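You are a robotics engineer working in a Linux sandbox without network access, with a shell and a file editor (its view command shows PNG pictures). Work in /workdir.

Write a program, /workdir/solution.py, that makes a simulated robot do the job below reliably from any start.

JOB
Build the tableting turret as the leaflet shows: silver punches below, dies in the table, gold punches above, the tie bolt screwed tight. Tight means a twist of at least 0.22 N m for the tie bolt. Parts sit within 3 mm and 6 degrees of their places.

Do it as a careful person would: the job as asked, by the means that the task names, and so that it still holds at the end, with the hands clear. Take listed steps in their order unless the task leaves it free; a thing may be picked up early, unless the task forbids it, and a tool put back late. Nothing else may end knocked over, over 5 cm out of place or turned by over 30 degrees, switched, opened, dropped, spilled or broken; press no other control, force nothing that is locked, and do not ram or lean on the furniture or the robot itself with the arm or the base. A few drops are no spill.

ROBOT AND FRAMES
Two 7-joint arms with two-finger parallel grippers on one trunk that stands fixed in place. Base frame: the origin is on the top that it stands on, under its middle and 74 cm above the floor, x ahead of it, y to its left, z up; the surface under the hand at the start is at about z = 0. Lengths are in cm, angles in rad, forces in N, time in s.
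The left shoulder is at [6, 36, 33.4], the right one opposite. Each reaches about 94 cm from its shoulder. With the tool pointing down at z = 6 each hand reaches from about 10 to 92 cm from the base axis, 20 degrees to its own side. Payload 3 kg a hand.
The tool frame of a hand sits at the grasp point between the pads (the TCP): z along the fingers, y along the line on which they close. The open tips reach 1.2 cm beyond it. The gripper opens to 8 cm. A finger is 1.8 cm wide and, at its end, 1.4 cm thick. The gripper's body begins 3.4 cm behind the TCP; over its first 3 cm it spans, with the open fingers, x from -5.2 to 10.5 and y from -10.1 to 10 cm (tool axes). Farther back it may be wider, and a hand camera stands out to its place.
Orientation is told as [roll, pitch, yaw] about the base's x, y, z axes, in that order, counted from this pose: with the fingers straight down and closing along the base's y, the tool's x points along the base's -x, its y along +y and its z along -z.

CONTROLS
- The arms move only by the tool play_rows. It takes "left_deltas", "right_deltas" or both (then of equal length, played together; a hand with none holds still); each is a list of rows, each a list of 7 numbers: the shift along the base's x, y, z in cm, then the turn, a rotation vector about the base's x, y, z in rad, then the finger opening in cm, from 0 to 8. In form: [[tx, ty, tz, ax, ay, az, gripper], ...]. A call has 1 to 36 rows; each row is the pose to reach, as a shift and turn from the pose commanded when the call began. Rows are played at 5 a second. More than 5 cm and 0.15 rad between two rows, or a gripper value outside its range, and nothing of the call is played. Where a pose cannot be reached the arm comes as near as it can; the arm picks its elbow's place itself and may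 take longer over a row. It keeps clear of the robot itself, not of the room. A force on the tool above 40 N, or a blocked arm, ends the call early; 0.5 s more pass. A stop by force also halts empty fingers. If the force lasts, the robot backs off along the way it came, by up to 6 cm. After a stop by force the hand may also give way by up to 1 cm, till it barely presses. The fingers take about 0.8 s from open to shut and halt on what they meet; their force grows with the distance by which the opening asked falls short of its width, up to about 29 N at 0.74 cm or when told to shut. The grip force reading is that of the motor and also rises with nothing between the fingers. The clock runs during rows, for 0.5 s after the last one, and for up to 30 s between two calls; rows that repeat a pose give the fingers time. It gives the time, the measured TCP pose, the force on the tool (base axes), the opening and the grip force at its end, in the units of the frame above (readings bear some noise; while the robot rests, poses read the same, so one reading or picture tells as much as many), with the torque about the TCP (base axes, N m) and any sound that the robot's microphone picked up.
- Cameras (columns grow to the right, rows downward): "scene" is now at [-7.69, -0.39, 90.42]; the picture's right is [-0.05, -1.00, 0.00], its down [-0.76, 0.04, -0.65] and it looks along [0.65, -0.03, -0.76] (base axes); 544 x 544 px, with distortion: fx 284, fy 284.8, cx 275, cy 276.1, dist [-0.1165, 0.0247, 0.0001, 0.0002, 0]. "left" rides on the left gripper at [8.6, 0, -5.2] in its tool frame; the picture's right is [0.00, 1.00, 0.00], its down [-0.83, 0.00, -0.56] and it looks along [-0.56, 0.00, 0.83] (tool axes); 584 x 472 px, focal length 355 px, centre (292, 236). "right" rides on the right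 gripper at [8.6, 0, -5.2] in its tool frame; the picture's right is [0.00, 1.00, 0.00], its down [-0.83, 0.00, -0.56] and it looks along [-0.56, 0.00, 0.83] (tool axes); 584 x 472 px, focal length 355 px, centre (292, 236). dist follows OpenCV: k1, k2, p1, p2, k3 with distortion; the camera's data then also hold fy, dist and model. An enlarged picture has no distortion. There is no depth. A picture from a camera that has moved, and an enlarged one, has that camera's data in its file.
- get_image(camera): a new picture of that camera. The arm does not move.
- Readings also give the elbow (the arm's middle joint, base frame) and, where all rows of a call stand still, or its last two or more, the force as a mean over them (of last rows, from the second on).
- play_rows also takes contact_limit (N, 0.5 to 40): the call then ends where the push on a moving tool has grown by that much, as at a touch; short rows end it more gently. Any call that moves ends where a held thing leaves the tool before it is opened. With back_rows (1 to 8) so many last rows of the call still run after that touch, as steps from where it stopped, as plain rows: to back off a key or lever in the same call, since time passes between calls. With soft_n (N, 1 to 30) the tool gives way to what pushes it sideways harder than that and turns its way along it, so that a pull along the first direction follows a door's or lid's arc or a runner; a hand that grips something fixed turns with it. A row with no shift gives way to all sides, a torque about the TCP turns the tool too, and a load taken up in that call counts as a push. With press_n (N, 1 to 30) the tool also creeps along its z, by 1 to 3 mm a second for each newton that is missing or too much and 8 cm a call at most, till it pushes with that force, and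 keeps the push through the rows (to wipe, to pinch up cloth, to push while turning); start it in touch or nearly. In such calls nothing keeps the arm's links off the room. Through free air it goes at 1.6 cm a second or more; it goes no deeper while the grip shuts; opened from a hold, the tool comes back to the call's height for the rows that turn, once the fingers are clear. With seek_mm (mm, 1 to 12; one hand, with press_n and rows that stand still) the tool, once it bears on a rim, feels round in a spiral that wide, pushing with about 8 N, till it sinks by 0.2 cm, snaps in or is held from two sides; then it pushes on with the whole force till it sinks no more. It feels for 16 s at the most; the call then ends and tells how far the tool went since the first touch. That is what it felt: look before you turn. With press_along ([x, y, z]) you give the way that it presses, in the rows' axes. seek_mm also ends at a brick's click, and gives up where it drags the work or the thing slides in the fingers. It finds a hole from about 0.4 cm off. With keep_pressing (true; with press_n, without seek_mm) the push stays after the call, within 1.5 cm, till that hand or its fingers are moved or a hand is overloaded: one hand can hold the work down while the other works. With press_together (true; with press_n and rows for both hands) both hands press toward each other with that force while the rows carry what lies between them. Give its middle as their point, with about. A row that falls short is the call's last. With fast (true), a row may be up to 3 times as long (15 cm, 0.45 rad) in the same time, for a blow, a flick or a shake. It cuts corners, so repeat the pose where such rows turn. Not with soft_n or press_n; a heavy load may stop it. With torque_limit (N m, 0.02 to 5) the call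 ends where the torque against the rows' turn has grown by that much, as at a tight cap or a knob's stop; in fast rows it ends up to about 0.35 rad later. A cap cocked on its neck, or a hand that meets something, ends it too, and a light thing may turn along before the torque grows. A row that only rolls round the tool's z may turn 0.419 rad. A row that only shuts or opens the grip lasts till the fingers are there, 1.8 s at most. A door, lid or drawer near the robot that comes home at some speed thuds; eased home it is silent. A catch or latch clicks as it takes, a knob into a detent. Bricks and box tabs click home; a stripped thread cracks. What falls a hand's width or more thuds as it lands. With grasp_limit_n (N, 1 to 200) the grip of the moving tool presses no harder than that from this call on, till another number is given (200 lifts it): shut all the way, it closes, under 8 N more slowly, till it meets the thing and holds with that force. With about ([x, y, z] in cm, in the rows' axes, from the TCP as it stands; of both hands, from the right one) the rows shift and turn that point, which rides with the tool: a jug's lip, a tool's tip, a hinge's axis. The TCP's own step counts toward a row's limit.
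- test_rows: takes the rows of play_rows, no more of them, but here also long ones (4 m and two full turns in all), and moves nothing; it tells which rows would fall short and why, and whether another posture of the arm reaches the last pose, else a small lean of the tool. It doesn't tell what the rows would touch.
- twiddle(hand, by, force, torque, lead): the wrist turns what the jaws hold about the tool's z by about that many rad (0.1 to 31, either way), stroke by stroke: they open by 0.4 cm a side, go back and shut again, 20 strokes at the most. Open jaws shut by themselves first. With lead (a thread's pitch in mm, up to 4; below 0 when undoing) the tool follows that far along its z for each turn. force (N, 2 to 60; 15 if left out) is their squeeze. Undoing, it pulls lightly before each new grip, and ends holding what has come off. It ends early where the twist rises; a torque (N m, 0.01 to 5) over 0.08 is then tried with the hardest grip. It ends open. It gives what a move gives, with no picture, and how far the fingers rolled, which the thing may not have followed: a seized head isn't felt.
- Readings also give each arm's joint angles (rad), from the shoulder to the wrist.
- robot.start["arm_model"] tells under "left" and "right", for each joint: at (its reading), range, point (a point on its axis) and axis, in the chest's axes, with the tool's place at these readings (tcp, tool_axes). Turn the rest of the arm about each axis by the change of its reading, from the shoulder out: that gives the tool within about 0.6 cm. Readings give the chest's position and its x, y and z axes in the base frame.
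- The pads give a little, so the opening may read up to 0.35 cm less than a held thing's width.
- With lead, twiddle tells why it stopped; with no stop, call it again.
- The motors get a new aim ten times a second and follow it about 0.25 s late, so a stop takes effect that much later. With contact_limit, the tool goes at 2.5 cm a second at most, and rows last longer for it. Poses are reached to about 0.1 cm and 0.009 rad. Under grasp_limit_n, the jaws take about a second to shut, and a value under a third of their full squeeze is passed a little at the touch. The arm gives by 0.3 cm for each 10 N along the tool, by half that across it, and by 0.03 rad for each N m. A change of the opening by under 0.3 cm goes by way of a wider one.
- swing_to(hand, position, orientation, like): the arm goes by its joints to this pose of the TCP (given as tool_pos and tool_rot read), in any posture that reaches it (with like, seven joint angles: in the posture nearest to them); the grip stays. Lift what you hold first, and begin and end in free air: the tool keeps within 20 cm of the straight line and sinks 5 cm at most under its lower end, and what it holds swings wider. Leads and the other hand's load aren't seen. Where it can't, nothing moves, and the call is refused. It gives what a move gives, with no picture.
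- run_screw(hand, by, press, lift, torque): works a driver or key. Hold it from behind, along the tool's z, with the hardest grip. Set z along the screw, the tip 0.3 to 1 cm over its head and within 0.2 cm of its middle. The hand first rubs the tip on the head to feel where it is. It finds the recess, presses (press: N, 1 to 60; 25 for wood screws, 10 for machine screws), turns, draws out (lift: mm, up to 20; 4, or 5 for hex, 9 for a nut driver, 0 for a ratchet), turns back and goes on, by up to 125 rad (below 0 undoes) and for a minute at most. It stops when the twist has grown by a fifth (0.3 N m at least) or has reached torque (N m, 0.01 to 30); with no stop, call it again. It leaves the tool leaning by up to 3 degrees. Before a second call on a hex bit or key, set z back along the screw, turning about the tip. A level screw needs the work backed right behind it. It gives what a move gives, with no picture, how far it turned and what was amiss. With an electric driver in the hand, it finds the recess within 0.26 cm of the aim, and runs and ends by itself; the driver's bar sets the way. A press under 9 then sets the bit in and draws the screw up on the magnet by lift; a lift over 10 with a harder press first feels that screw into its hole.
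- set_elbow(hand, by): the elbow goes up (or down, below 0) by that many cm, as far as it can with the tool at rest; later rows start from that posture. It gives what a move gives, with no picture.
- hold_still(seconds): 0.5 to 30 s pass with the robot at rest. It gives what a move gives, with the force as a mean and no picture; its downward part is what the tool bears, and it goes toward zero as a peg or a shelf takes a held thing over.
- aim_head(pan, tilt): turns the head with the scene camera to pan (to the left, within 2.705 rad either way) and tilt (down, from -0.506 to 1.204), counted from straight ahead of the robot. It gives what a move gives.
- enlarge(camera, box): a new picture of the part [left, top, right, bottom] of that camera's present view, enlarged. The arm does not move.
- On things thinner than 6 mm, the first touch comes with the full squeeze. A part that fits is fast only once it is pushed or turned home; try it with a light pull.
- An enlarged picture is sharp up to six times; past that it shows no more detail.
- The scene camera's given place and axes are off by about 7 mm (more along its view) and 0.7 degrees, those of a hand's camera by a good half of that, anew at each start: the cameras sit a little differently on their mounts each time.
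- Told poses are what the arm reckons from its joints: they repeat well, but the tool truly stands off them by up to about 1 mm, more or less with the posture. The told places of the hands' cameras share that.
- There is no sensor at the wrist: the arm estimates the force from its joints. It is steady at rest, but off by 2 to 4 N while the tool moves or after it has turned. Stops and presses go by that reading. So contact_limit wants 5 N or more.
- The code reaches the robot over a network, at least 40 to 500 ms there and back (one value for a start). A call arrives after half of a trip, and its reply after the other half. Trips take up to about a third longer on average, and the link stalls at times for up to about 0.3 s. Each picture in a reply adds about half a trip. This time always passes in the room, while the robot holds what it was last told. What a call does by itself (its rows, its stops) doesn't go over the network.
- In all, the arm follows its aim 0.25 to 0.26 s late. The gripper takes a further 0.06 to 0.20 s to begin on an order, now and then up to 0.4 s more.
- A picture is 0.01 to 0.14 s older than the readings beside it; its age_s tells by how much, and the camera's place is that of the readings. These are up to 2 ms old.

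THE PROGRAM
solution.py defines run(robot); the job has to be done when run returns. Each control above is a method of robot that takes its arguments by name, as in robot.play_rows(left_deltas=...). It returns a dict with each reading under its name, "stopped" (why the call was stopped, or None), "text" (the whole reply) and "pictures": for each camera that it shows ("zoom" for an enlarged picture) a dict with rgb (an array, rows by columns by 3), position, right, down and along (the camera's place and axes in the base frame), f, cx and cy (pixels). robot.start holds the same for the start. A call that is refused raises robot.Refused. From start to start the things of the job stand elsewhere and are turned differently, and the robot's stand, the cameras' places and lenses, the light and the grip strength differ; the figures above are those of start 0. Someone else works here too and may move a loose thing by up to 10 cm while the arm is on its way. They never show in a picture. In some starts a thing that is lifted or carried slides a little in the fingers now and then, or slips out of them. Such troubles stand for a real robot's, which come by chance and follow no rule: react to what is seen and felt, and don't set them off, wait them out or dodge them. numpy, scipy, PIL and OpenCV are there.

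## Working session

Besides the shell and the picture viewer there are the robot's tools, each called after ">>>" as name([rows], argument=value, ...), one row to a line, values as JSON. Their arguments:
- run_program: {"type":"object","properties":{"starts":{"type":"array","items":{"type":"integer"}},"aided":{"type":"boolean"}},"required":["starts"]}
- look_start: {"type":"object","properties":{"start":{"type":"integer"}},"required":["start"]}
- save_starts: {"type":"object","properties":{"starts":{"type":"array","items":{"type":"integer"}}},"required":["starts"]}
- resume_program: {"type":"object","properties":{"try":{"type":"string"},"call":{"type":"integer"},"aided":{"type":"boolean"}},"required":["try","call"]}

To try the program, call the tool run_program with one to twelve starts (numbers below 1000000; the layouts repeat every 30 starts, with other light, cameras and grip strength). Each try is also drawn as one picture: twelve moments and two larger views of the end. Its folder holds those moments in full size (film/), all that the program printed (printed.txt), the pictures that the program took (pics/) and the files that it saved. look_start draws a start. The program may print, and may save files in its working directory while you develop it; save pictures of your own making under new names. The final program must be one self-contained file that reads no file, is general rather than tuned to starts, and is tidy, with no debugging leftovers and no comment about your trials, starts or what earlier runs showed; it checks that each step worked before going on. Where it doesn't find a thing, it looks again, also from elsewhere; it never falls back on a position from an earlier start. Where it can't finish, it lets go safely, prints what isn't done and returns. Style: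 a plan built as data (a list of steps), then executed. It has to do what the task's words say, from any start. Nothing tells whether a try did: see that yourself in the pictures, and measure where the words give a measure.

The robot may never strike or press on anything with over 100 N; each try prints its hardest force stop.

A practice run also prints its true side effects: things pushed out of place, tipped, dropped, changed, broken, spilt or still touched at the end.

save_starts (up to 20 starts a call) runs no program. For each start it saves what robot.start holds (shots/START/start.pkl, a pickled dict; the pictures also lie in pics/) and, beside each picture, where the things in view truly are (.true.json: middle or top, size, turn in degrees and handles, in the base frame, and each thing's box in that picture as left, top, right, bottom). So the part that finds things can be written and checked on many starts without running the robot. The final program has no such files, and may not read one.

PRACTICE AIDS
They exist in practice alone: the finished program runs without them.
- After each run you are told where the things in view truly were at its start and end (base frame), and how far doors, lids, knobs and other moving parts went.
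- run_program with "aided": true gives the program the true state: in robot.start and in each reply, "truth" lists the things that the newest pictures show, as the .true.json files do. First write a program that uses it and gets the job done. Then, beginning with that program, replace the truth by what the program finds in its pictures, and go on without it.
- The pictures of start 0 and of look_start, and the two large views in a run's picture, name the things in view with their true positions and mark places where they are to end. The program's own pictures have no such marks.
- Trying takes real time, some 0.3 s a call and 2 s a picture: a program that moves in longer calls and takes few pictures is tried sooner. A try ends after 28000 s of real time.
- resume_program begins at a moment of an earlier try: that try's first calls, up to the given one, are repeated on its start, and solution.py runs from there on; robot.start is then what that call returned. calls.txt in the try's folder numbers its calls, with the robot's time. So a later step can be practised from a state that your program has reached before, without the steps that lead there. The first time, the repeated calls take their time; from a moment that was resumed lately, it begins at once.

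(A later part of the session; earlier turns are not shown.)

```bash
cd /workdir; cat my/st.py my/rehearse.py my/reh.sh my/ed.py my/dev.py
```

```text
exec(open('/workdir/my/load.py').read()); exec(open('/workdir/my/spy.py').read())
class Null:
    start={'time':0}; Refused=KeyError
Spy(Null())
import re
def states(run): return {n:b for n,b in pickle.load(open(f'/workdir/runs/{run}/states.pkl','rb')).items()}
def patched(j):
    for a in j.arms: a.__dict__.setdefault('shunned',[])
    return j
def state_after(S,n): return patched(restore(S[min(k for k in S if k>=n)])[0])
def state_before(S,n): return patched(restore(S[max(k for k in S if k<=n)])[0])
def lines(run,pat): return [(int(l[1:].split()[0]),l) for l in open(f'/workdir/runs/{run}/debug.txt') if re.search(pat,l)]
def raw(t,pics,others):
    sc,sh=np.array([support(p,t,others) for p in pics]).T
    return sc@sh/max(sh.sum(),1e-6),sh
def redo(j,thing,pics,at):
    j.scene.close_ups=lambda p:pics
    if thing not in j.scene.lost: j.scene.lost.append(thing)
    return j.scene.examine(thing,Thing(thing.kind,pose(np.array(at)-thing.kind.height/2*Z)))
def fin(R): return {a.name[0]:{int(i):int(np.isfinite(c[i]).sum()) for i in np.flatnonzero(np.isfinite(c).any(1))} for a,(c,_) in R.items()}
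def hname(h): return (r2(h.tool[2,3],1),round(np.degrees(np.arctan2(-h.tool[0,2],-h.tool[2,2]))))
# runs the plan on the kinematic mock with perfect vision
exec(open('/workdir/my/load.py').read())
for f in('mock','spy'): exec(open(f'/workdir/my/{f}.py').read())
import re,ast
SV={}
for blk in re.split(r'\n(?=\d+ L)',open('/workdir/my/survey.txt').read()):
    SV[int(blk.split()[0])]={m[1]:ast.literal_eval(m[2]) for m in re.finditer(r'     ([a-z ]+) (\[\(.*\)\]) ',blk)}
def world(n):
    tr=SV[n];W=[]
    for k in (BASE,TABLE,GUIDE,DIE):
        W+=[Thing(k,pose([*c[:2],0.4*(k is DIE and c[2]>1.3)])@turn(np.radians(y)*Z)) for c,y,_ in tr[k.name]]
    while sum(t.kind is DIE for t in W)<4: W.append(Thing(DIE,pose((17.9,48.6,0))))
    for k,rk in((LOWER,LOWER_RACK),(UPPER,UPPER_RACK)):
        c=np.array([t[0] for t in tr[k.name]]);d=c[3]-c[0];c=c.mean(0) if k is LOWER else c[2]
        r=Thing(rk,pose([*c[:2],0])@turn(np.arctan2(d[1],d[0])*Z));W+=[r]+[Thing(k,s.pose,s) for s in slots(r,k)]
    T=pose((49,-3,0))@turn(QUARTER*Z) if W[0].pose[0,3]>50 else pose((51,1,0))@turn(-QUARTER*Z)
    for f in glob.glob(f'/workdir/runs/*_start{n}/world.pkl'):
        w=dict(pickle.load(open(f,'rb')));T=w['leaflet'];W.append(Thing(TRAY,w['tray']))
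    W+=[Thing(LEAFLET,T),Thing(BEHIND_LEAFLET,T)]
    c,y,t=tr['tie bolt'][0]
    W.append(Thing(BOLT,pose([*c[:2],0])@turn(np.radians(y-90)*Z)@(lying(BOLT) if t>40 else pose())))
    for f in glob.glob(f'/workdir/runs/*_start{n}/world.pkl'): W[-1].pose=w['tie bolt']
    return W
def go(n,mod=None):
    R=Spy(Mock(n))
    def survey(s):
        s.things+=world(n); b=s.all(BASE)[0].pose[0,3]; s.zone=area_round(np.array([76 if b>50 else 25,0]),np.array([36,60]))
        if mod: mod(s)
    Scene.survey=survey
    def find(s,t=None):
        if t is None: return
        a=min(s.arms,key=lambda a:a.tool[2,3]);k,p=apply(t.pose,[12.6*Z,1.5*Z]);g=a.tool[:3,3]+1.6*unit((a.tool[:3,3]-p)*[1,1,0])
        t.pose=pose(k)@turn((np.arctan2(*(g-k)[1::-1])-np.arctan2(*(p-k)[1::-1]))*Z)@pose(-k)@t.pose
    Scene.find=find
    def conf(s,*a): return True
    Scene.confirm=Scene.confirm_host=Scene.confirm_grip=Scene.rests=conf
    def take(s,t,g,l,real=TAKE): R.r.shut=lambda h:g.hold.width; real(s,t,g,l)
    Job.take=take
    Mock.twiddle=lambda s,**k:dict(s.st,stopped='torque')
    run(R)
FAILED=[]
def route(s,g,real=Arm.route):
    r=real(s,g)
    if r is None: f=io.BytesIO(); Keeper(f).dump((s,g)); FAILED.append(zlib.compress(f.getvalue()))
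    return r
Arm.route=route
TAKE=Job.take;TRIES=2
if sys.argv[0].endswith('rehearse.py'):
  for n in map(int,sys.argv[1:]):
    OUT=open(f'/tmp/reh{n}.txt','w',1); t=time.time(); print('==',n,end=' ')
    try: go(n)
    except (Exception,SystemExit): traceback.print_exc(-2); break
    L=open(f'/tmp/reh{n}.txt').read(); pickle.dump((STATES,FAILED),open(f'/tmp/reh{n}.pkl','wb')); STATES.clear(); FAILED.clear()
    print('   ',re.findall(r'drag .*',L),SPY.n,'calls',round(time.time()-t),'s',' '.join(f'{m[0][0]}{m[1][0]}{m[2][0].upper()}{m[4]}({float(m[3]):.1f})' for m in re.findall(r'take (\w+) (\w+) \[.*\] (\w+) cost (\S+) w \S+ tilt (\S+)',L)),flush=True)
#!/bin/bash
# reh.sh "a b c" "d e f"
cd /workdir; export OMP_NUM_THREADS=1 OPENBLAS_NUM_THREADS=1
python my/rehearse.py $1 > /tmp/ra.txt 2>&1 & python my/rehearse.py $2 > /tmp/rb.txt 2>&1; wait; cat /tmp/ra.txt /tmp/rb.txt
def sub(f,a,b,n=1):
    s=open(f).read(); assert a in s,(f,a); open(f,'w').write(s.replace(a,b,n))
def between(f,a,b,new):
    s=open(f).read(); i=s.index(a); j=s.index(b,i) if b else len(s); open(f,'w').write(s[:i]+new+s[j:])
A,B,C,D,E,F,G,H=['/workdir/src/'+n+'.py' for n in 'a_head b_things c_kin d_vision e_motion f_grasp g_scene h_job'.split()]


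def run(robot,real=run):
    R=Spy(robot)
    try:
        if 'RESUME' in globals():
            global PLAN
            R.n=RESUME[0]; job,what=restore(base64.b64decode(RESUME[1])); PLAN=PLAN[:[s.what for s in PLAN].index(what)+RESUME[2]]
            DEBUG("calibrated",0,[(a.lens.error * [1, 1, 1, 100, 100, 100, 100]).round(2).tolist() for a in job.arms])
            Job.__init__=lambda s,r:s.__dict__.update(job.__dict__)
        real(R)
    except SystemExit as e: print('EXIT',e)
    finally: R.save()
```

```bash
cd /workdir; cat src/g_scene.py
```

```text
# ---------------------------------------------------------------- keeping track of the things

def attitudes(*tilts):
    """Ways for a camera or a tool to point down, so far from the plumb line."""
    return np.array([turn(azimuth * Z) @ turn(tilt * Y) @ turn(roll * Z) @ DOWN
                     for tilt in tilts for azimuth in around(8 if tilt else 1) for roll in around(8)])


VIEWS, SIDE_VIEWS = attitudes(0, 0.3, 0.55, 0.8), attitudes(0.85, 1.05, 1.25)
SWEEP = [np.array([x, y, 0]) for x, y in ((0, 24), (0, 0), (0, -24), (14, -36), (14, 36), (-14, 14), (-14, -14))]
SURE, LIKELY = 0.75, 0.55   # how well pictures have to bear a thing out
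SLID = 0.55                 # a held part that is seen this far off has moved in the fingers
SEATED = 0.4                # a part that is seen this near to a place in a hole rests there


def area_round(point, reach):
    return np.clip([point[:2] - reach, point[:2] + reach], *BENCH)


def distinct(things):
    """The things in the order of their support, without those that stand where a surer one does."""
    kept = []
    for thing in sorted(things, key=lambda thing: -thing.support):
        if all(norm(thing.middle - other.middle) > 2.5 for other in kept):
            kept.append(thing)
    return kept


def clearance(thing, others):
    """The room between a part and the other things; below zero if they overlap."""
    centres = apply(thing.pose, thing.kind.balls[:, :3])
    return min((other.distance(centres) - thing.kind.balls[:, 3]).min() for other in others if other is not thing)


def reaches_into(part, hole):
    """Whether a part stands in a hole, or leans in it no more than the hole allows."""
    foot, axis = (part.pose - hole.pose)[:3, 3], part.pose[:3, 2]
    mouth = foot + axis * (hole.depth - foot[2]) / max(axis[2], 0.1)
    return -0.5 < foot[2] < hole.depth + 0.5 and norm(foot[:2]) < 1 and norm(mouth[:2]) < 0.6 + 0.2 * min(foot[2], 2)


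class Scene:
    """What stands on the bench, and the looking that keeps this up to date."""

    def __init__(self, robot):
        self.things = [Thing(POLE, pose())]
        self.arms = [Arm(name, robot, self.things) for name in ("left", "right")]
        for arm, other in zip(self.arms, self.arms[::-1]):
            arm.other = other
            self.things.append(Thing(PEDESTAL, pose(arm.kinematics.shoulder * [1, 1, 0])))
        self.lost = []              # things that are not where they were
        self.zone = BENCH           # the part of the bench that belongs to this job

    def all(self, *kinds):
        return [thing for thing in self.things if thing.kind in kinds]

    def solid(self, *but):
        return [thing for thing in self.things if thing.kind not in (UNSEEN, BEHIND_LEAFLET) and thing not in but]

    def look(self, point, distance, earlier=(), slant=0.0):
        """A picture of a point from about this distance and slant, and from elsewhere than the earlier pictures."""
        ways = -VIEWS[:, :3, 2]
        bias = 2.5 * np.abs(np.arccos(ways[:, 2].clip(0, 1)) - slant)
        for picture in earlier:
            bias += 4 * np.exp(-(norm(ways - unit(picture.eye - point), axis=1) / (0.3 + 0.4 * slant)) ** 2)
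        return self.best_view(self.arms, point, distance, VIEWS, bias)

    def side_view(self, arm):
        """A picture, by the other hand, of the foot of a held rod, across the plane in which that can swing."""
        point, ways = apply(arm.held.pose, [3 * Z])[0], -SIDE_VIEWS[:, :3, 2]
        bias = 5 * arm.hides(point, ways) - 6 * np.abs(ways @ arm.tool[:3, 1])
        return self.best_view([arm.other], point, 36, SIDE_VIEWS, bias)

    def best_view(self, arms, point, distance, views, bias):
        """A picture of a point by one of these arms, in the view that costs least with this bias."""
        for thing in self.solid(*self.lost):
            bias = bias + 3 * thing.hides(point - distance * views[:, :3, 2], point + Z, 0.3)
        for reach in (distance, 1.3 * distance, 1.7 * distance):
            options = []
            for arm in arms:
                costs, postures = arm.rate_poses(pose(point) @ views @ pose(-reach * Z) @ inv(arm.lens.mount))
                options.append((np.min(costs + bias), arm, postures[np.argmin(costs + bias)]))
            cost, arm, posture = min(options, key=lambda option: option[0])
            if np.isfinite(cost):
                arm.travel(posture)
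                return arm.picture()
        raise Trouble("no camera can be brought to look there")

    def close_ups(self, point):
        first = self.look(point, 26, (), 0.55)
        return [first, self.look(point, 26, [first], 0.55)]

    # -- the first look round

    def survey(self):
        """Finds the racks and the leaflet, calibrates the cameras on the racks, and finds the loose parts."""
        unseen = Thing(UNSEEN, pose(28 * Z))
        self.things[:] = self.all(POLE, PEDESTAL) + [unseen]
        for arm in self.arms:
            arm.lens.error = np.zeros(7)
            arm.line(pose(max(44 - arm.tool[2, 3], 0) * Z) @ arm.aim, 20)
        views = (self.look(BENCH.mean(0) @ [X, Y] + offset, 55) for offset in SWEEP)
        overview = [next(views) for _ in range(3)]
        for kind, punch in STOCK.items():
            rack, = self.discover(kind, 1, BENCH, overview, views, self.judge_rack)
            self.things += [Thing(punch, slot.pose, slot) for slot in slots(rack, punch)]
        middle = np.mean([rack.pose[:3, 3] for rack in self.all(*STOCK)], axis=0)
        leaflet, = self.discover(LEAFLET, 1, area_round(middle, 22), overview, views,
                                 lambda guess, _: self.judge_apart(guess, overview))
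        self.things.append(Thing(BEHIND_LEAFLET, leaflet.pose))
        unseen.pose = pose(15 * Z)

        middle -= 16 * leaflet.pose[:3, 1]
        self.zone, close_ups = area_round(middle, np.array([36, 60])), []
        views = (self.look(middle - offset, 46) for offset in SWEEP)
        for arm in self.arms[::-1]:
            overview.append(next(views))
            close_ups += self.circle_rack(arm)
        overview.append(next(views))
        self.calibrate(overview + close_ups, 2.0)
        fit(leaflet, overview, self.solid(), 1.5)
        for kind, count in ((BASE, 1), (TABLE, 1), (GUIDE, 1), (TRAY, 0), (DIE, 4), (BOLT, 1)):
            self.discover(kind, count, self.zone, overview, views,
                          lambda guess, picture: self.judge_part(guess, picture, overview + close_ups))
        self.calibrate(overview + close_ups, 0.45)
        self.things.remove(unseen)

    def discover(self, kind, count, area, overview, views, judge):
        """Adds the things of a kind that the overview shows, taking more views until there are so many."""
        others, guesses, searched = self.solid(), [], 0
        while True:
            for picture in overview[searched:]:
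                for rest in [lying(kind), pose()] if kind is BOLT else [pose()]:
                    guesses += [(guess, picture) for guess in search(kind, rest, picture, area, others, 5 + 2 * count)]
            for guess, picture in guesses:
                guess.support = judge(guess, picture)
            found, searched = [], len(overview)
            DEBUG(kind.name, [(t.middle.round(1).tolist(), round(np.degrees(heading(t.pose))), round(float(t.support), 2)) for t in distinct([g for g, _ in guesses])[:count + 2]])
            for guess in distinct([guess for guess, _ in guesses]):
                if guess.support > 0.6 and (not kind.stack or clearance(guess, others) > -1):
                    found.append(guess)
            if len(found) >= count:
                self.things += found[:max(count, 1)]
                return found[:count]
            overview += [view for view in [next(views, None)] if view]
            if len(overview) == searched:
                raise Trouble(f"{count - len(found)} {kind.name} could not be found")

    def judge_rack(self, rack, picture):
        punches = [Thing(STOCK[rack.kind], slot.pose) for slot in slots(rack, STOCK[rack.kind])]
        stock = np.mean([fit(punch, [picture], [rack] + punches, 0.3) for punch in punches])
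        return (0.7 * fit(rack, [picture], self.solid() + punches, 0.3) + 0.3 * stock) ** 2

    def judge_apart(self, thing, pictures):
        """How well the pictures bear a thing out if each of them may have it in a slightly different place."""
        twins = [fit_nearby(thing, [picture], self.solid(), 1.2) for picture in pictures]
        shares = [visible_edges(picture, thing, self.solid())[2] + 1e-6 for picture in pictures]
        return np.average([twin.support for twin in twins], weights=shares)

    def judge_part(self, part, picture, pictures):
        if part.kind is BOLT and part.upright:
            top = pose(apply(part.pose, [BOLT.height * Z])[0])
            scan(part, top @ LEANS @ pose(-BOLT.height * Z), pictures, self.solid())
            return fit(part, pictures, self.solid(), 0.3, FREE)
        if part.kind is DIE and any(tray.distance(part.pose[None, :3, 3] + 0.1 * Z) < 0 for tray in self.all(TRAY)):
            ray = picture.eye - part.middle
            part.pose = pose(TRAY_FLOOR * ray / ray[2]) @ part.pose
        return fit(part, pictures, self.solid(), 0.4)

    def circle_rack(self, arm):
        """Pictures of a rack from several sides and heights."""
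        rounds = []
        for rack in self.all(*STOCK):
            way = rack.middle - arm.kinematics.shoulder
            rounds.append(arm.rate_poses(np.array([
                pose(rack.pose[:3, 3] + z * Z) @ turn((np.arctan2(way[1], way[0]) + arm.side * angle) * Z) @ DOWN
                for angle, z in ((1.6, 24), (0, 24), (-1.6, 24), (-3.1, 24), (-3.1, 38))])))
        costs, postures = min(rounds, key=lambda option: option[0].clip(0, 3).sum())
        pictures = []
        for posture in postures[np.isfinite(costs)]:
            arm.travel(posture)
            pictures.append(arm.picture())
        return pictures

    def calibrate(self, pictures, reach):
        """Corrects the cameras' mounts and the things' places until all pictures agree."""
        sightings, others = [], self.solid()
        for picture in pictures:
            for thing in self.all(*STOCK, *PLATES, UPPER, LOWER):
                if visible_edges(picture, thing, others)[2] > 0.4 and (reach < 1 or thing.kind is not LOWER):
                    twin = fit_nearby(thing, [picture], others, reach)
                    if twin.support > 0.7:
                        sightings += [replace(s, thing=thing) for s in sight(picture, twin, self.solid(thing), 0.1)]
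        if len(sightings) < 8:
            raise Trouble("the cameras could not be calibrated")
        for width in (3, 1, 0.3, 0.2):
            adjust(sightings, width, ON_TABLE, [arm.lens for arm in self.arms])
        DEBUG("calibrated", len(sightings), [(a.lens.error * [1, 1, 1, 100, 100, 100, 100]).round(2).tolist() for a in self.arms])

    # -- what sits where

    @property
    def base(self):
        return self.all(BASE)[0]

    def seated(self, *kinds):
        return [thing for kind in kinds for thing in self.all(kind) if thing.host is self.base]

    def vacant(self, kind, places):
        taken = [thing.place.pose for thing in self.all(kind) if thing.host and thing not in self.lost]
        return [place for place in places if all(norm((place.pose - T)[:2, 3]) > 1 for T in taken)]

    def open_seats(self, kind):
        seat = SEATS[kind]
        return self.vacant(kind, [Place(pose(station + seat.height * Z), self.base, seat.depth)
                                  for station in (STATIONS if seat.count > 1 else [0 * Z])])

    def open_slots(self, kind):
        return self.vacant(kind, slots(self.all(SLOTS[kind][0])[0], kind)) if kind in SLOTS else []

    def group(self, thing):
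        """The thing and all that sits together with it in the turret or a rack."""
        return [other for other in self.things if (other.host or other) is (thing.host or thing)]

    def shift(self, thing, new_pose):
        move = new_pose @ inv(thing.pose)
        for other in self.group(thing):
            other.pose = move @ other.pose

    # -- checking

    def confirm(self, thing, picture, reach):
        """Refines the place of a part that is about to be taken or has just been put on the bench."""
        twin = fit_nearby(thing, [picture], self.solid(), reach)
        DEBUG("   seen", r2(twin.support), "moved", r2(twin.middle - thing.middle), SPY.true(twin))
        if twin.support < 0.5:
            raise Trouble(f"the {thing.kind.name} is not where it should be", *filter(None, [thing.host, thing]))
        if thing.upright and not thing.kind.period:
            twin.pose = pose(twin.middle - thing.middle) @ thing.pose
        thing.pose = twin.pose

    def confirm_host(self, host, pictures):
        """Refines the place of the turret or a rack, if the pictures show enough of it from above."""
        face = host.pose[:3, 3] + host.kind.face * Z
        pictures = [picture for picture in pictures if unit(picture.eye - face)[2] > 0.4]
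        if not pictures:
            return
        share = max(visible_edges(picture, host, self.solid())[2] for picture in pictures)
        twin = fit_nearby(host, pictures, self.solid(), 0.75 if share > 0.5 else 0.3)
        DEBUG("   host", r2(share), r2(twin.support), "moved", r2(twin.middle - host.middle), SPY.true(twin))
        if twin.support > LIKELY and share > 0.28:
            self.shift(host, twin.pose)
        elif share > 0.5:
            raise Trouble(f"the {host.kind.name} is not where it should be", host)

    def confirm_grip(self, arm, picture, host):
        """Tells whether a part that hovers over its host is held as it was taken, and corrects the hold if not."""
        thing, others = arm.held, self.solid(arm.held)
        if abs(arm.grip[2, 1]) > 0.9:           # held by its faces, a die cannot swing
            return True
        twin = fit_in_hand(thing, arm.tool, [picture], others)
        gain = twin.support - fit(replace(thing), [picture], others, 0.12, 0.04 * FREE)
        DEBUG("   held", SPY.true(thing), "grip", r2(deviation(twin, thing.pose)), r2(twin.support), r2(gain), "w", arm.width)
        if deviation(twin, thing.pose) < SLID or twin.support < SURE or gain < 0.08:
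            twin = thing
        if host and thing.kind in RODS and (twin is not thing or lean(DOWN @ arm.grip) > 0.7):
            twin = self.witness(arm, picture, host) or twin
        unmoved = deviation(twin, thing.pose) < SLID
        thing.pose, arm.grip = twin.pose, inv(twin.pose) @ arm.tool
        if not unmoved:
            arm.hold = replace(arm.hold, tool=arm.grip)
        return unmoved

    def witness(self, arm, picture, host):
        """A twin of the held rod as the other hand's camera shows it over its host, or None."""
        with suppress(Trouble):
            view = self.side_view(arm)
            seen = fit_nearby(host, [view], self.solid(), 0.45)
            if seen.support > LIKELY:
                view.told_pose = pose(host.middle - seen.middle) @ view.told_pose
            twin = fit_in_hand(arm.held, arm.tool, [picture, view], self.solid(arm.held))
            DEBUG("   witness", r2(seen.support), r2(host.middle - seen.middle), "across", r2(unit(view.eye - twin.middle) @ arm.tool[:3, 1]), "sup", r2(twin.support), r2(support(view, twin, self.solid(arm.held))), "foot", r2((twin.pose - arm.held.pose)[:3, 3]), "lean", r2(np.degrees(lean(twin.pose)), 1), SPY.true(twin))
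            if support(view, twin, self.solid(arm.held))[0] > 0.45:
                return twin
        return None

    def rests(self, part, pictures):
        """Whether the pictures show a part all the way down in its hole."""
        others = self.solid(part)
        twin = fit_in_hole(part, pictures, others)
        DEBUG("   rest", part.kind.name, r2(twin.support), "moved", r2(twin.middle - part.middle), SPY.true(part))
        return twin.support > 0.6 and deviation(twin, part.pose) < 0.3 and not is_mere_hole(twin, pictures, others)

    def confirm_rest(self, part, pictures):
        """Checks that a part rests in its hole, and looks closer if the pictures leave doubt."""
        place = part.place
        if not self.rests(part, pictures):
            self.find(part)
            if not part.host or deviation(part, place.pose) > SEATED:
                raise Trouble(f"the {part.kind.name} does not rest at its place")

    # -- finding again

    def find(self, *things):
        """Finds these things and all that are lost, looking where they should be and then ever farther off."""
        self.lost += things
        while self.lost:
            thing, finds = self.lost[0], []
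            sure = min(SURE + 0.08 * thing.losses, 0.92)
            for views, lead in self.leads(thing):
                if all(norm(lead.middle - spot) > 2.5 for spot, _ in finds):
                    with suppress(Trouble):
                        finds.append((lead.middle, self.examine(thing, lead)))
                if any(found.support > max(sure - 0.02 * views, LIKELY) for _, found in finds):
                    break
            best = max((found for _, found in finds), key=lambda found: found.support, default=None)
            if not best or best.support < LIKELY:
                raise Trouble(f"the {thing.kind.name} could not be found")
            self.adopt(thing, best)
            thing.losses += 1
            self.lost = [other for other in self.lost if other is not thing]
            DEBUG("   found", thing.kind.name, r2(thing.middle), "lean", r2(np.degrees(lean(thing.pose))), bool(thing.host), SPY.true(thing))

    def leads(self, thing):
        """Things that may be the lost one, each with the number of views from above that it took."""
        yield 0, thing
        last = thing.middle * [1, 1, 0]
        spots = sorted(spots_in(self.zone + [[12, 16], [0, -16]], 25), key=lambda spot: norm(spot - last))
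        pictures = []
        for spot in [last, last] + spots:
            with suppress(Trouble):
                pictures.append(self.look(spot, 45, pictures))
                for guess in distinct(self.guesses(thing, pictures[-1], spot, 26))[:2]:
                    if guess.support > 0.5:
                        yield len(pictures), guess

    def bystanders(self, thing):
        """The things that are known to be where they were, even if this one has moved."""
        return self.solid(*self.lost, *(self.group(thing) if thing.kind.period else []))

    def guesses(self, thing, picture, point, reach):
        """What looks like the thing, resting level on the bench or on another thing near this point."""
        kind, others = thing.kind, self.bystanders(thing)
        floors = [(0, area_round(point, reach))]
        if kind in (TABLE, GUIDE):
            floors.append((SEATS[kind].height, area_round(point, reach)))
        for other in self.all(TRAY, *PLATES, *STOCK) if kind is DIE else []:
            if norm((other.middle - point)[:2]) < reach + other.kind.radius:
                level = TRAY_FLOOR if other.kind is TRAY else other.pose[2, 3] + other.kind.face
                floors.append((level, area_round(other.middle, other.kind.radius + 2)))
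        rests = [pose()] if kind.period else [pose(), lying(kind)]
        return [guess for level, area in floors for rest in rests
                for guess in search(kind, pose(level * Z) @ rest, picture, area, others, 4)
                if self.can_rest(guess, others)]

    def holes(self, kind):
        return self.open_seats(kind) + self.open_slots(kind) if kind in SEATS else []

    def can_rest(self, part, others):
        """Whether a part has room where it is, and something under it; parts can reach into their holes."""
        centres, radii = apply(part.pose, part.kind.balls[:, :3]), part.kind.balls[:, 3]
        if any(reaches_into(part, hole) for hole in self.holes(part.kind)):
            return gaps(centres, radii, [other for other in others if other.kind is part.kind]).min() > -0.7
        x, y, _ = apply(inv(self.all(LEAFLET)[0].pose), [part.middle])[0]
        room = gaps(centres, radii, others)
        if (abs(x) < 24 and y > 2) or room.min(initial=0) < -0.7:
            return False
        touching = room < 0.6
        borne = touching & (gaps(centres - 0.3 * Z, radii, others) < room - 0.2)
        footing = ((centres[touching] - part.middle) @ SPINS[:, :3, 0].T).max(0, initial=-np.inf).min()
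        return part.kind.period > 0 or (borne.any() and footing > -2)

    def examine(self, thing, lead):
        """The best account of the thing that two close views of a lead give; a plain one counts for more."""
        kind, pictures, others = thing.kind, self.close_ups(lead.middle), self.bystanders(thing)
        guesses = [guess for picture in pictures for guess in self.guesses(thing, picture, lead.middle, 7 + kind.size)]
        fits = distinct([fit_nearby(guess, pictures, others, 0.45) for guess in distinct(guesses)[:4] + [lead]])
        for hole in self.holes(kind):
            if norm((hole.pose[:3, 3] - lead.middle)[:2]) < 8:
                part = Thing(kind, hole.pose, hole)
                fits += [part, fit_in_hole(part, pictures, others)]
        options = [(0.12 if twin.host else 0.05, twin) for twin in fits if twin.support]
        if kind in SEATS:
            options += [(0, fit_freely(twin, views, others)) for twin in fits for views in (pictures, pictures[::-1])]
        for twin in distinct(fits) if kind is DIE else []:
            options += [(0, replace(die, support=die.support - 0.05))
                        for die in tumbled(kind, twin.middle, pictures, others, 4)]
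        for _, twin in options:
            twin.support -= 0.025 * max(norm((twin.middle - lead.middle)[:2]) - 6, 0)
            if not twin.host and min(visible_edges(picture, twin, others)[2] for picture in pictures) < 0.3:
                twin.support *= 0.8
        options = [(bonus + twin.support, twin) for bonus, twin in options
                   if self.can_rest(twin, others) and not is_mere_hole(twin, pictures, others)]
        DEBUG("   examined", r2(lead.middle, 1), [(r2(t.middle, 1), round(np.degrees(lean(t.pose))), r2(s)) for s, t in sorted(options, key=lambda o: -o[0])[:3]])
        return max(options, key=lambda option: option[0], default=(0, replace(lead, support=0)))[1]

    def adopt(self, thing, found):
        """Takes over where a thing was found; a plate that is still on the turret shows where that has gone."""
        kind, T = thing.kind, found.pose
        if kind.period:
            spin = heading(thing.pose) - heading(T)
            T = T @ turn((spin - wrap(spin, kind.period)) * Z)
            level = pose(T[:3, 3] * [1, 1, 0] + thing.pose[2, 3] * Z) @ turn(heading(T) * Z)
            if kind not in SEATS or (thing.host and deviation(found, level) < SEATED):
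                return self.shift(thing, level)
        thing.pose, thing.place = T, None
        for hole in self.holes(kind):
            if deviation(thing, hole.pose) < SEATED:
                thing.pose, thing.place = hole.pose, hole
```

```bash
cd /workdir; cat src/e_motion.py; grep -v "^#.*   " runs/035_start89/debug.txt | tail -40 | cut -c1-220
```

```text
# ---------------------------------------------------------------- moving

HAND_MARGIN, ARM_MARGIN, SWING_MARGIN, OTHER_ARM_MARGIN = 0.3, 0.6, 3.0, 4.5
SWIVELS = (0.0, 0.3, -0.35, 0.6, -0.7, 0.85, 1.1)
SIDESTEPS = np.array([pose((out * np.cos(a), out * np.sin(a), rise)) @ turn(spin * Z)
                      for out, rise, spin in ((1, 3, 0), (3, 2, 0), (3, 7, 0), (8, 4, 0), (5, 9, 0.4), (5, 9, -0.4))
                      for a in around(6)])
JOINT_WEIGHTS = np.array([3, 3, 2, 2, 1, 1, 0.5])


def gaps(centres, radii, things):
    """The room round each ball, to the bench and to these things, as far as it matters."""
    radii = np.broadcast_to(radii, centres.shape[:-1])
    room = np.minimum(centres[..., 2] - radii, SWING_MARGIN)
    for thing in things:
        near = norm(centres - thing.middle, axis=-1) - radii < thing.kind.size + SWING_MARGIN
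        if near.any():
            room[near] = np.minimum(room[near], thing.distance(centres[near]) - radii[near])
    return room


def hand_balls(opening, load=None, hold=None):
    """Balls in the tool frame for the hand, and for a thing of the kind load that it holds so."""
    balls = [finger_balls(opening), HAND_BALLS + [0, 0, 0, HAND_MARGIN]]
    if load:
        balls.append(np.c_[apply(inv(hold.tool), load.balls[:, :3]), load.balls[:, 3]])
    return np.vstack(balls)


def hand_room(tools, balls, things):
    return gaps(apply(tools, balls[:, :3]), balls[:, 3], things).min(-1)


class Arm:
    """One arm with its hand and camera."""

    def __init__(self, name, robot, things):
        self.name, self.robot, self.things = name, robot, things
        self.kinematics = Kinematics(robot.start["arm_model"][name], robot.start["chest position"])
        self.side = self.kinematics.side
        self.other = None
        self.held, self.hold = None, None       # the thing in the hand, and the hold that was chosen for it
        self.grip = None                        # the tool's very pose in that thing's frame
        self.shunned = []                       # postures that the arm refused, or in which it met something
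        self.read(robot.start)
        self.aim, self.opening = self.tool, 8.0
        self.lens = Lens(robot.start["pictures"][name], self.tool)
        self.parking = self.kinematics.solve([pose((40, 52 * self.side, 45)) @ DOWN])[0][0]

    def read(self, reply):
        position, angles, self.q, self.force, self.width = (
            np.array(reply[f"{self.name}_{key}"], float)
            for key in ("tool_pos", "tool_rot", "joint angles", "contact_force", "width"))
        self.tool = pose(position, Rotation.from_euler("xyz", angles).as_matrix()) @ DOWN

    def call(self, control, **arguments):
        try:
            reply = getattr(self.robot, control)(**arguments)
        except self.robot.Refused as refusal:
            self.shunned += [arguments["like"]] if "like" in arguments else []
            raise Trouble(f"the {self.name} arm refused: {refusal}") from None
        self.read(reply)
        self.other.read(reply)
        if self.held:
            thing, before = self.held, self.held.middle
            thing.pose = self.tool @ inv(self.grip)
            if self.width < min(self.hold.width - 0.5, 0.7 * self.hold.width):
                self.held, thing.pose = None, pose((0.6 * before + 0.4 * thing.middle) * [1, 1, 0])
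                raise Trouble(f"the {thing.kind.name} slipped out of the {self.name} hand", thing)
        return reply

    @property
    def parked(self):
        return norm((self.tool - self.kinematics.tool(self.parking[None])[0])[:3, 3]) < 1

    @property
    def waiting(self):
        """The posture in which this arm stands while the other one moves."""
        return self.q if self.held else self.parking

    # -- where there is room

    def obstacles(self, *but):
        return [thing for thing in self.things if thing is not self.held and thing not in but]

    def balls(self):
        return hand_balls(max(self.opening, self.width), self.held and self.held.kind, self.hold)

    def arm_room(self, q, things, other_q):
        """The room round the links in these postures: to the things, the other arm and the arm itself."""
        hand = apply(self.kinematics.tool(q), [(0, 0, 0), (0, 7, -7), (0, -7, -7), (7, 0, -7), (-3, 0, -13)])
        centres = np.concatenate([self.kinematics.balls(q), hand], axis=1)
        radii = np.r_[ARM_BALLS[:, 4], np.full(hand.shape[1], 5.0)]
        room = gaps(centres[:, OUTER:len(ARM_BALLS)], ARM_BALLS[OUTER:, 4] + ARM_MARGIN, things).min(1)
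        other = np.r_[self.other.kinematics.balls(other_q[None])[0, 1::2],
                      apply(self.other.kinematics.tool(other_q[None])[0], [(0, 6, -5), (0, -6, -5)])]
        apart = norm(centres[:, OUTER:, None] - other, axis=-1).min(2) - radii[OUTER:] - 6 - OTHER_ARM_MARGIN
        folded = norm(hand[:, :, None] - centres[:, None, :OUTER + 1], axis=-1).min(2) - 13.5
        return np.minimum(room, np.minimum(apart.min(1), folded.min(1)))

    def hides(self, point, ways):
        """Whether the arm or its hand stands in each of these directions from a point."""
        centres = np.r_[apply(self.tool, HAND_BALLS[:, :3]), self.kinematics.balls(self.q[None])[0]] - point
        radii = np.r_[HAND_BALLS[:, 3], ARM_BALLS[:, 4]] + 1
        return (norm(centres, axis=1) ** 2 - (ways @ centres.T).clip(0) ** 2 < radii ** 2).any(1)

    def aversion(self, q):
        """A cost for postures like those that went wrong; what went wrong twice is ruled out."""
        cost = 4 * np.exp(-(norm(q[..., None, :] - np.reshape(self.shunned, (-1, 7)), axis=-1) / 0.4) ** 2).sum(-1)
        return np.where(cost < 5, cost, np.inf)

    def rate(self, paths, things):
        """For runs of tool poses (runs x poses x 4 x 4): what each costs the arm, and its postures."""
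        count, length = paths.shape[:2]
        costs, postures = np.full(count, np.inf), np.zeros((count, length, 7))
        wrists = paths[..., :3, 3] - 21 * paths[..., :3, 2] - self.kinematics.shoulder
        for swivel in SWIVELS:
            runs = np.flatnonzero((costs > abs(swivel)) & (norm(wrists, axis=-1).max(1) < 81))
            if not len(runs):
                break
            q = np.zeros((len(runs), 0, 7))
            for k in range(length):
                step, ok = self.kinematics.solve(paths[runs, k], swivel, q[:, -1] if k else None)
                if k:
                    ok &= np.abs(step - q[:, -1]).max(1, initial=0) < 0.9
                runs, q = runs[ok], np.concatenate([q, step[:, None]], axis=1)[ok]
            room = self.arm_room(q.reshape(-1, 7), things, self.other.waiting).reshape(-1, length).min(1)
            cost = abs(swivel) + (self.kinematics.strain(q) + self.aversion(q)).max(1) + tightness(room, 3)
            cost[room <= 0] = np.inf
            better = cost < costs[runs]
            costs[runs[better]], postures[runs[better]] = cost[better], q[better]
        return costs, postures

    def rate_poses(self, tools):
        """What it costs to bring the empty hand to each of these poses, and the postures."""
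        free = hand_room(tools, hand_balls(8), self.things) > 1.5
        costs, postures = np.full(len(tools), np.inf), np.zeros((len(tools), 1, 7))
        costs[free], postures[free] = self.rate(tools[free, None], self.things)
        return costs + self.effort(postures[:, 0]), postures[:, 0]

    def effort(self, postures):
        return 0.08 * norm((postures - self.q) * JOINT_WEIGHTS, axis=-1) + (0 if self.other.parked else 0.3)

    # -- going places

    def room(self, q):
        things = self.obstacles()
        return np.minimum(hand_room(self.kinematics.tool(q), self.balls(), things),
                          self.arm_room(q, things, self.other.q))

    def swing_is_free(self, start, end, slope):
        """Whether the way between two postures is free, with a margin that grows from both its ends."""
        q = np.linspace(start, end, int(6 + 25 * np.abs(end - start).max()))
        tools = self.kinematics.tool(q)
        tips = norm(tools[:, 2, :3] - unit(np.linspace(*tools[[0, -1], 2, :3], len(q))), axis=1)
        if self.held and (tips > np.clip((q[:, 3] - STRETCHED) / 4, 0.025, 0.2)).any():
            return False                        # a load stays level, the more so on a stretched arm
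        room, aversion = self.room(q), self.aversion(q)
        if aversion.max() > aversion[[0, -1]].max() + 2:
            return False
        gone = np.r_[0, np.cumsum(norm(np.diff(tools[:, :3, 3], axis=0), axis=1))]
        needed = np.minimum(min(room[0], 0) + slope * gone, min(room[-1], 0) + slope * (gone[-1] - gone))
        inside = np.abs(tools[:, 1, 3]).max() < BENCH[1, 1] + (0 if self.held else 12)
        return inside and bool((room >= np.minimum(needed, 8 * slope) - 1e-6).all())

    def vias(self, goal):
        """Free postures above and beside the direct way to the goal posture, none of which tips a load."""
        shares = np.linspace(0, 1, 7)[:, None]
        postures = self.q + shares * (goal - self.q)
        tools, found = self.kinematics.tool(postures), []
        for q, tool, up in zip(postures, tools, unit((1 - shares) * tools[0, 2, :3] + shares * tools[-1, 2, :3])):
            level = pose(tool[:3, 3], (turn(np.cross(tool[:3, :3] @ up, Z)) @ tool)[:3, :3])
            outward = unit((tool[:3, 3] - self.kinematics.shoulder) * [1, 1, 0])
            vias = [pose(rise * Z + out * (0.4 * rise + 3) * outward) @ level
                    for rise in (2, 7, 14, 23, 35) for out in (-1, 0, 1)]
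            vias.append(pose(self.kinematics.shoulder + 45 * outward + 14 * Z, level[:3, :3]))
            found.append(self.kinematics.solve(vias, self.kinematics.swivel(q), q))
        for q, tool in zip(postures[[0, -1]], tools[[0, -1]]):
            vias = pose(tool[:3, 3]) @ SIDESTEPS @ pose(axes=tool[:3, :3])
            found.append(self.kinematics.solve(vias, self.kinematics.swivel(q), q))
        if not self.held:
            found.append(self.kinematics.solve([pose((x, y * self.side, 48)) @ DOWN for x in (35, 58) for y in (5, 36)]))
        return np.vstack([q[ok] for q, ok in found])

    def route(self, goal):
        """Postures that lead to the goal posture through free air, or None."""
        vias = self.vias(goal)
        for slope in (0.3, 0.12, 0.02):
            nodes = np.vstack([self.q, goal, vias[(self.room(vias) > 4 * slope) & (self.aversion(vias) < 1)]])
            lengths = norm((nodes[:, None] - nodes) * JOINT_WEIGHTS, axis=-1) + 0.5
            free = set()
            while True:
                before = csgraph.dijkstra(lengths, indices=0, return_predecessors=True)[1]
                if before[1] < 0:
                    break
                way = [1]
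                while way[0]:
                    way.insert(0, before[way[0]])
                for a, b in set(zip(way, way[1:])) - free:
                    if not self.swing_is_free(nodes[a], nodes[b], slope):
                        lengths[a, b] = lengths[b, a] = np.inf
                        break
                    free.add((a, b))
                else:
                    return nodes[way[1:]]
        return None

    def swing(self, goal):
        """Goes by the joints to a posture, in as many pieces as keep the tool near its straight way."""
        way = self.kinematics.tool(np.linspace(self.q, goal, 9))
        bow = way[:, :3, 3] - np.linspace(way[0, :3, 3], way[-1, :3, 3], 9)
        if norm(bow, axis=1).max() > 14 or bow[:, 2].min() < -3 or np.abs(goal - self.q).max() > 2.6:
            self.swing((self.q + goal) / 2)
            return self.swing(goal)
        reply = self.call("swing_to", hand=self.name, position=way[-1, :3, 3].tolist(),
                          orientation=roll_pitch_yaw(way[-1] @ DOWN), like=goal.tolist())
        self.arrive(way[-1], reply)
        if reply["stopped"]:
            self.shunned.append(self.q)
            raise Trouble(f"the {self.name} arm was stopped on its way: {reply['stopped']}")

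    def travel(self, goal):
        if np.abs(goal - self.q).max() < 0.005:
            return
        if goal is not self.parking and not self.other.held:
            self.other.park()
        way = self.route(goal)
        if way is None:
            raise Trouble(f"there is no free way for the {self.name} arm")
        for posture in way:
            self.swing(posture)

    def park(self):
        if not self.parked:
            self.travel(self.parking)

    def arrive(self, goal, reply):
        """Notes the pose from which the next rows count, and tells whether the goal was reached."""
        reached = not reply["stopped"] and norm((goal - self.tool)[:3, 3]) < 0.4 + 0.03 * norm(self.force)
        self.aim = goal if reached else self.tool
        return reached

    def line(self, goal, speed=10.0, **options):
        """Moves the tool straight to a pose at so many cm a second, and tells whether it got there."""
        move = np.r_[(goal - self.aim)[:3, 3], rotvec(goal @ inv(self.aim))]
        count = int(np.clip(np.ceil(max(5 * norm(move[:3]) / speed, 10 * norm(move[3:]))), 1, 36))
        rows = [[*(move * k / count).tolist(), self.opening] for k in range(1, count + 1)]
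        return self.arrive(goal, self.call("play_rows", **{f"{self.name}_deltas": rows}, **options))

    def stay(self, count, **options):
        return self.call("play_rows", **{f"{self.name}_deltas": [[0.0] * 6 + [self.opening]] * count}, **options)

    def fingers(self, opening):
        self.opening = float(np.clip(opening, 0, 8))
        self.stay(2)

    def picture(self):
        return Picture(self.robot.get_image(camera=self.name)["pictures"][self.name], self.lens, self.width)


def tightness(room, weight):
    return weight * np.exp(-1.5 * np.maximum(room, 0))


[40 99s cpu76] ring die [([58.3, -43.0, 1.1], 0, 0.93), ([87.7, -18.2, 1.1], 0, 0.92), ([76.7, -48.9, 1.1], 0, 0.88), ([70.1, -48.7, 1.1], 0, 0.85), ([79.5, 15.5, 1.1], 0, 0.55), ([72.2, -15.1, 1.1], 0, 0.49)]
[40 99s cpu139] tie bolt [([58.7, -7.4, 1.2], -4, 0.73), ([48.2, 9.3, 1.2], -99, 0.5), ([53.1, -7.1, 1.2], 178, 0.45)]
[40 99s cpu148] calibrated 113 [[0.09, -0.03, -0.44, 0.28, -0.07, 0.28, 0.2], [0.1, 0.06, 0.01, 0.21, 0.51, -0.28, -0.16]]
[40 99s cpu148] STEP bring the turret base within reach 
[40 99s cpu155] site [-5.5, -9.0, 0.0] 20.53 [] 0
[40 99s cpu156] take die table [72.3, -18.8, 3.9] left cost 1.71 w 3.0 tilt 30
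[43 134s cpu156]    seen 0.96 moved [-0.07, -0.04, 0.0] ('off', [-0.03, -0.12, -0.05], 'tilt', 0, 'yaw', np.float64(2.1))
[46 140s cpu156]    shut 2.94 err [0.0, 0.03, 0.0] F [1.1, 0.9, 0.1]
[47 142s cpu156]    put [73.3, 38.0, 0.0] cost 0.47
[50 148s cpu158]    held ('off', [-0.03, -0.03, 0.03], 'tilt', 0, 'yaw', np.float64(2.1)) grip 0.15 0.96 0.1 w 2.94
[52 155s cpu158]    lowered; left 0.01 err [0.04, -0.03] F [0.3, 0.9, -5.6]
[55 158s cpu158]    seen 0.98 moved [0.05, -0.12, 0.0] ('off', [0.03, -0.12, -0.05], 'tilt', 0, 'yaw', np.float64(-0.4))
[55 158s cpu160] take turret base [80.9, -1.4, 6.6] left cost 0.69 w 3.0 tilt 15
[57 163s cpu161]    seen 0.05 moved [0.46, -0.04, 0.0] ('off', [-9.24, 1.62, -0.03], 'tilt', 0, 'yaw', np.float64(-3.8))
[57 163s cpu161]  
[57 163s cpu161] TROUBLE the turret base is not where it should be 
[62 176s cpu163]    examined [80.9, -1.4, 6.6] [([90.7, -3.2, 6.6], 0, 0.92), ([87.2, -4.4, 6.6], 0, 0.27), ([80.5, -1.4, 6.6], 0, 0.14)]
[62 176s cpu163]    found turret base [90.7, -3.18, 6.57] lean 0.0 False ('off', [0.1, -0.08, -0.03], 'tilt', 0, 'yaw', np.float64(0.3))
[62 176s cpu163] STEP bring the turret base within reach 
[62 176s cpu170] site [-15.0, -6.5, 0.0] 21.13 [] 0
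[62 176s cpu172]  
[62 176s cpu172] TROUBLE the turret base cannot be brought within reach 
[62 176s cpu172] STEP bring the turret base within reach 
[62 176s cpu179] site [-15.0, -6.5, 0.0] 21.13 [] 0
[62 176s cpu181]  
[62 176s cpu181] TROUBLE the turret base cannot be brought within reach 
[62 176s cpu181] STEP bring the turret base within reach 
[62 176s cpu189] site [-15.0, -6.5, 0.0] 21.13 [] 0
[62 176s cpu191]  
[62 176s cpu191] TROUBLE the turret base cannot be brought within reach 
[62 176s cpu191] STEP bring the turret base within reach 
[62 176s cpu198] site [-15.0, -6.5, 0.0] 21.13 [] 0
[62 176s cpu200]  
[62 176s cpu200] TROUBLE the turret base cannot be brought within reach 
[62 176s cpu200] STEP bring the turret base within reach 
[62 176s cpu208] site [-15.0, -6.5, 0.0] 21.13 [] 0
[62 176s cpu209]  
[62 176s cpu209] TROUBLE the turret base cannot be brought within reach 
[62 176s cpu209] STEP free the hands 
[62 176s cpu209] STEP take the hands clear 
```

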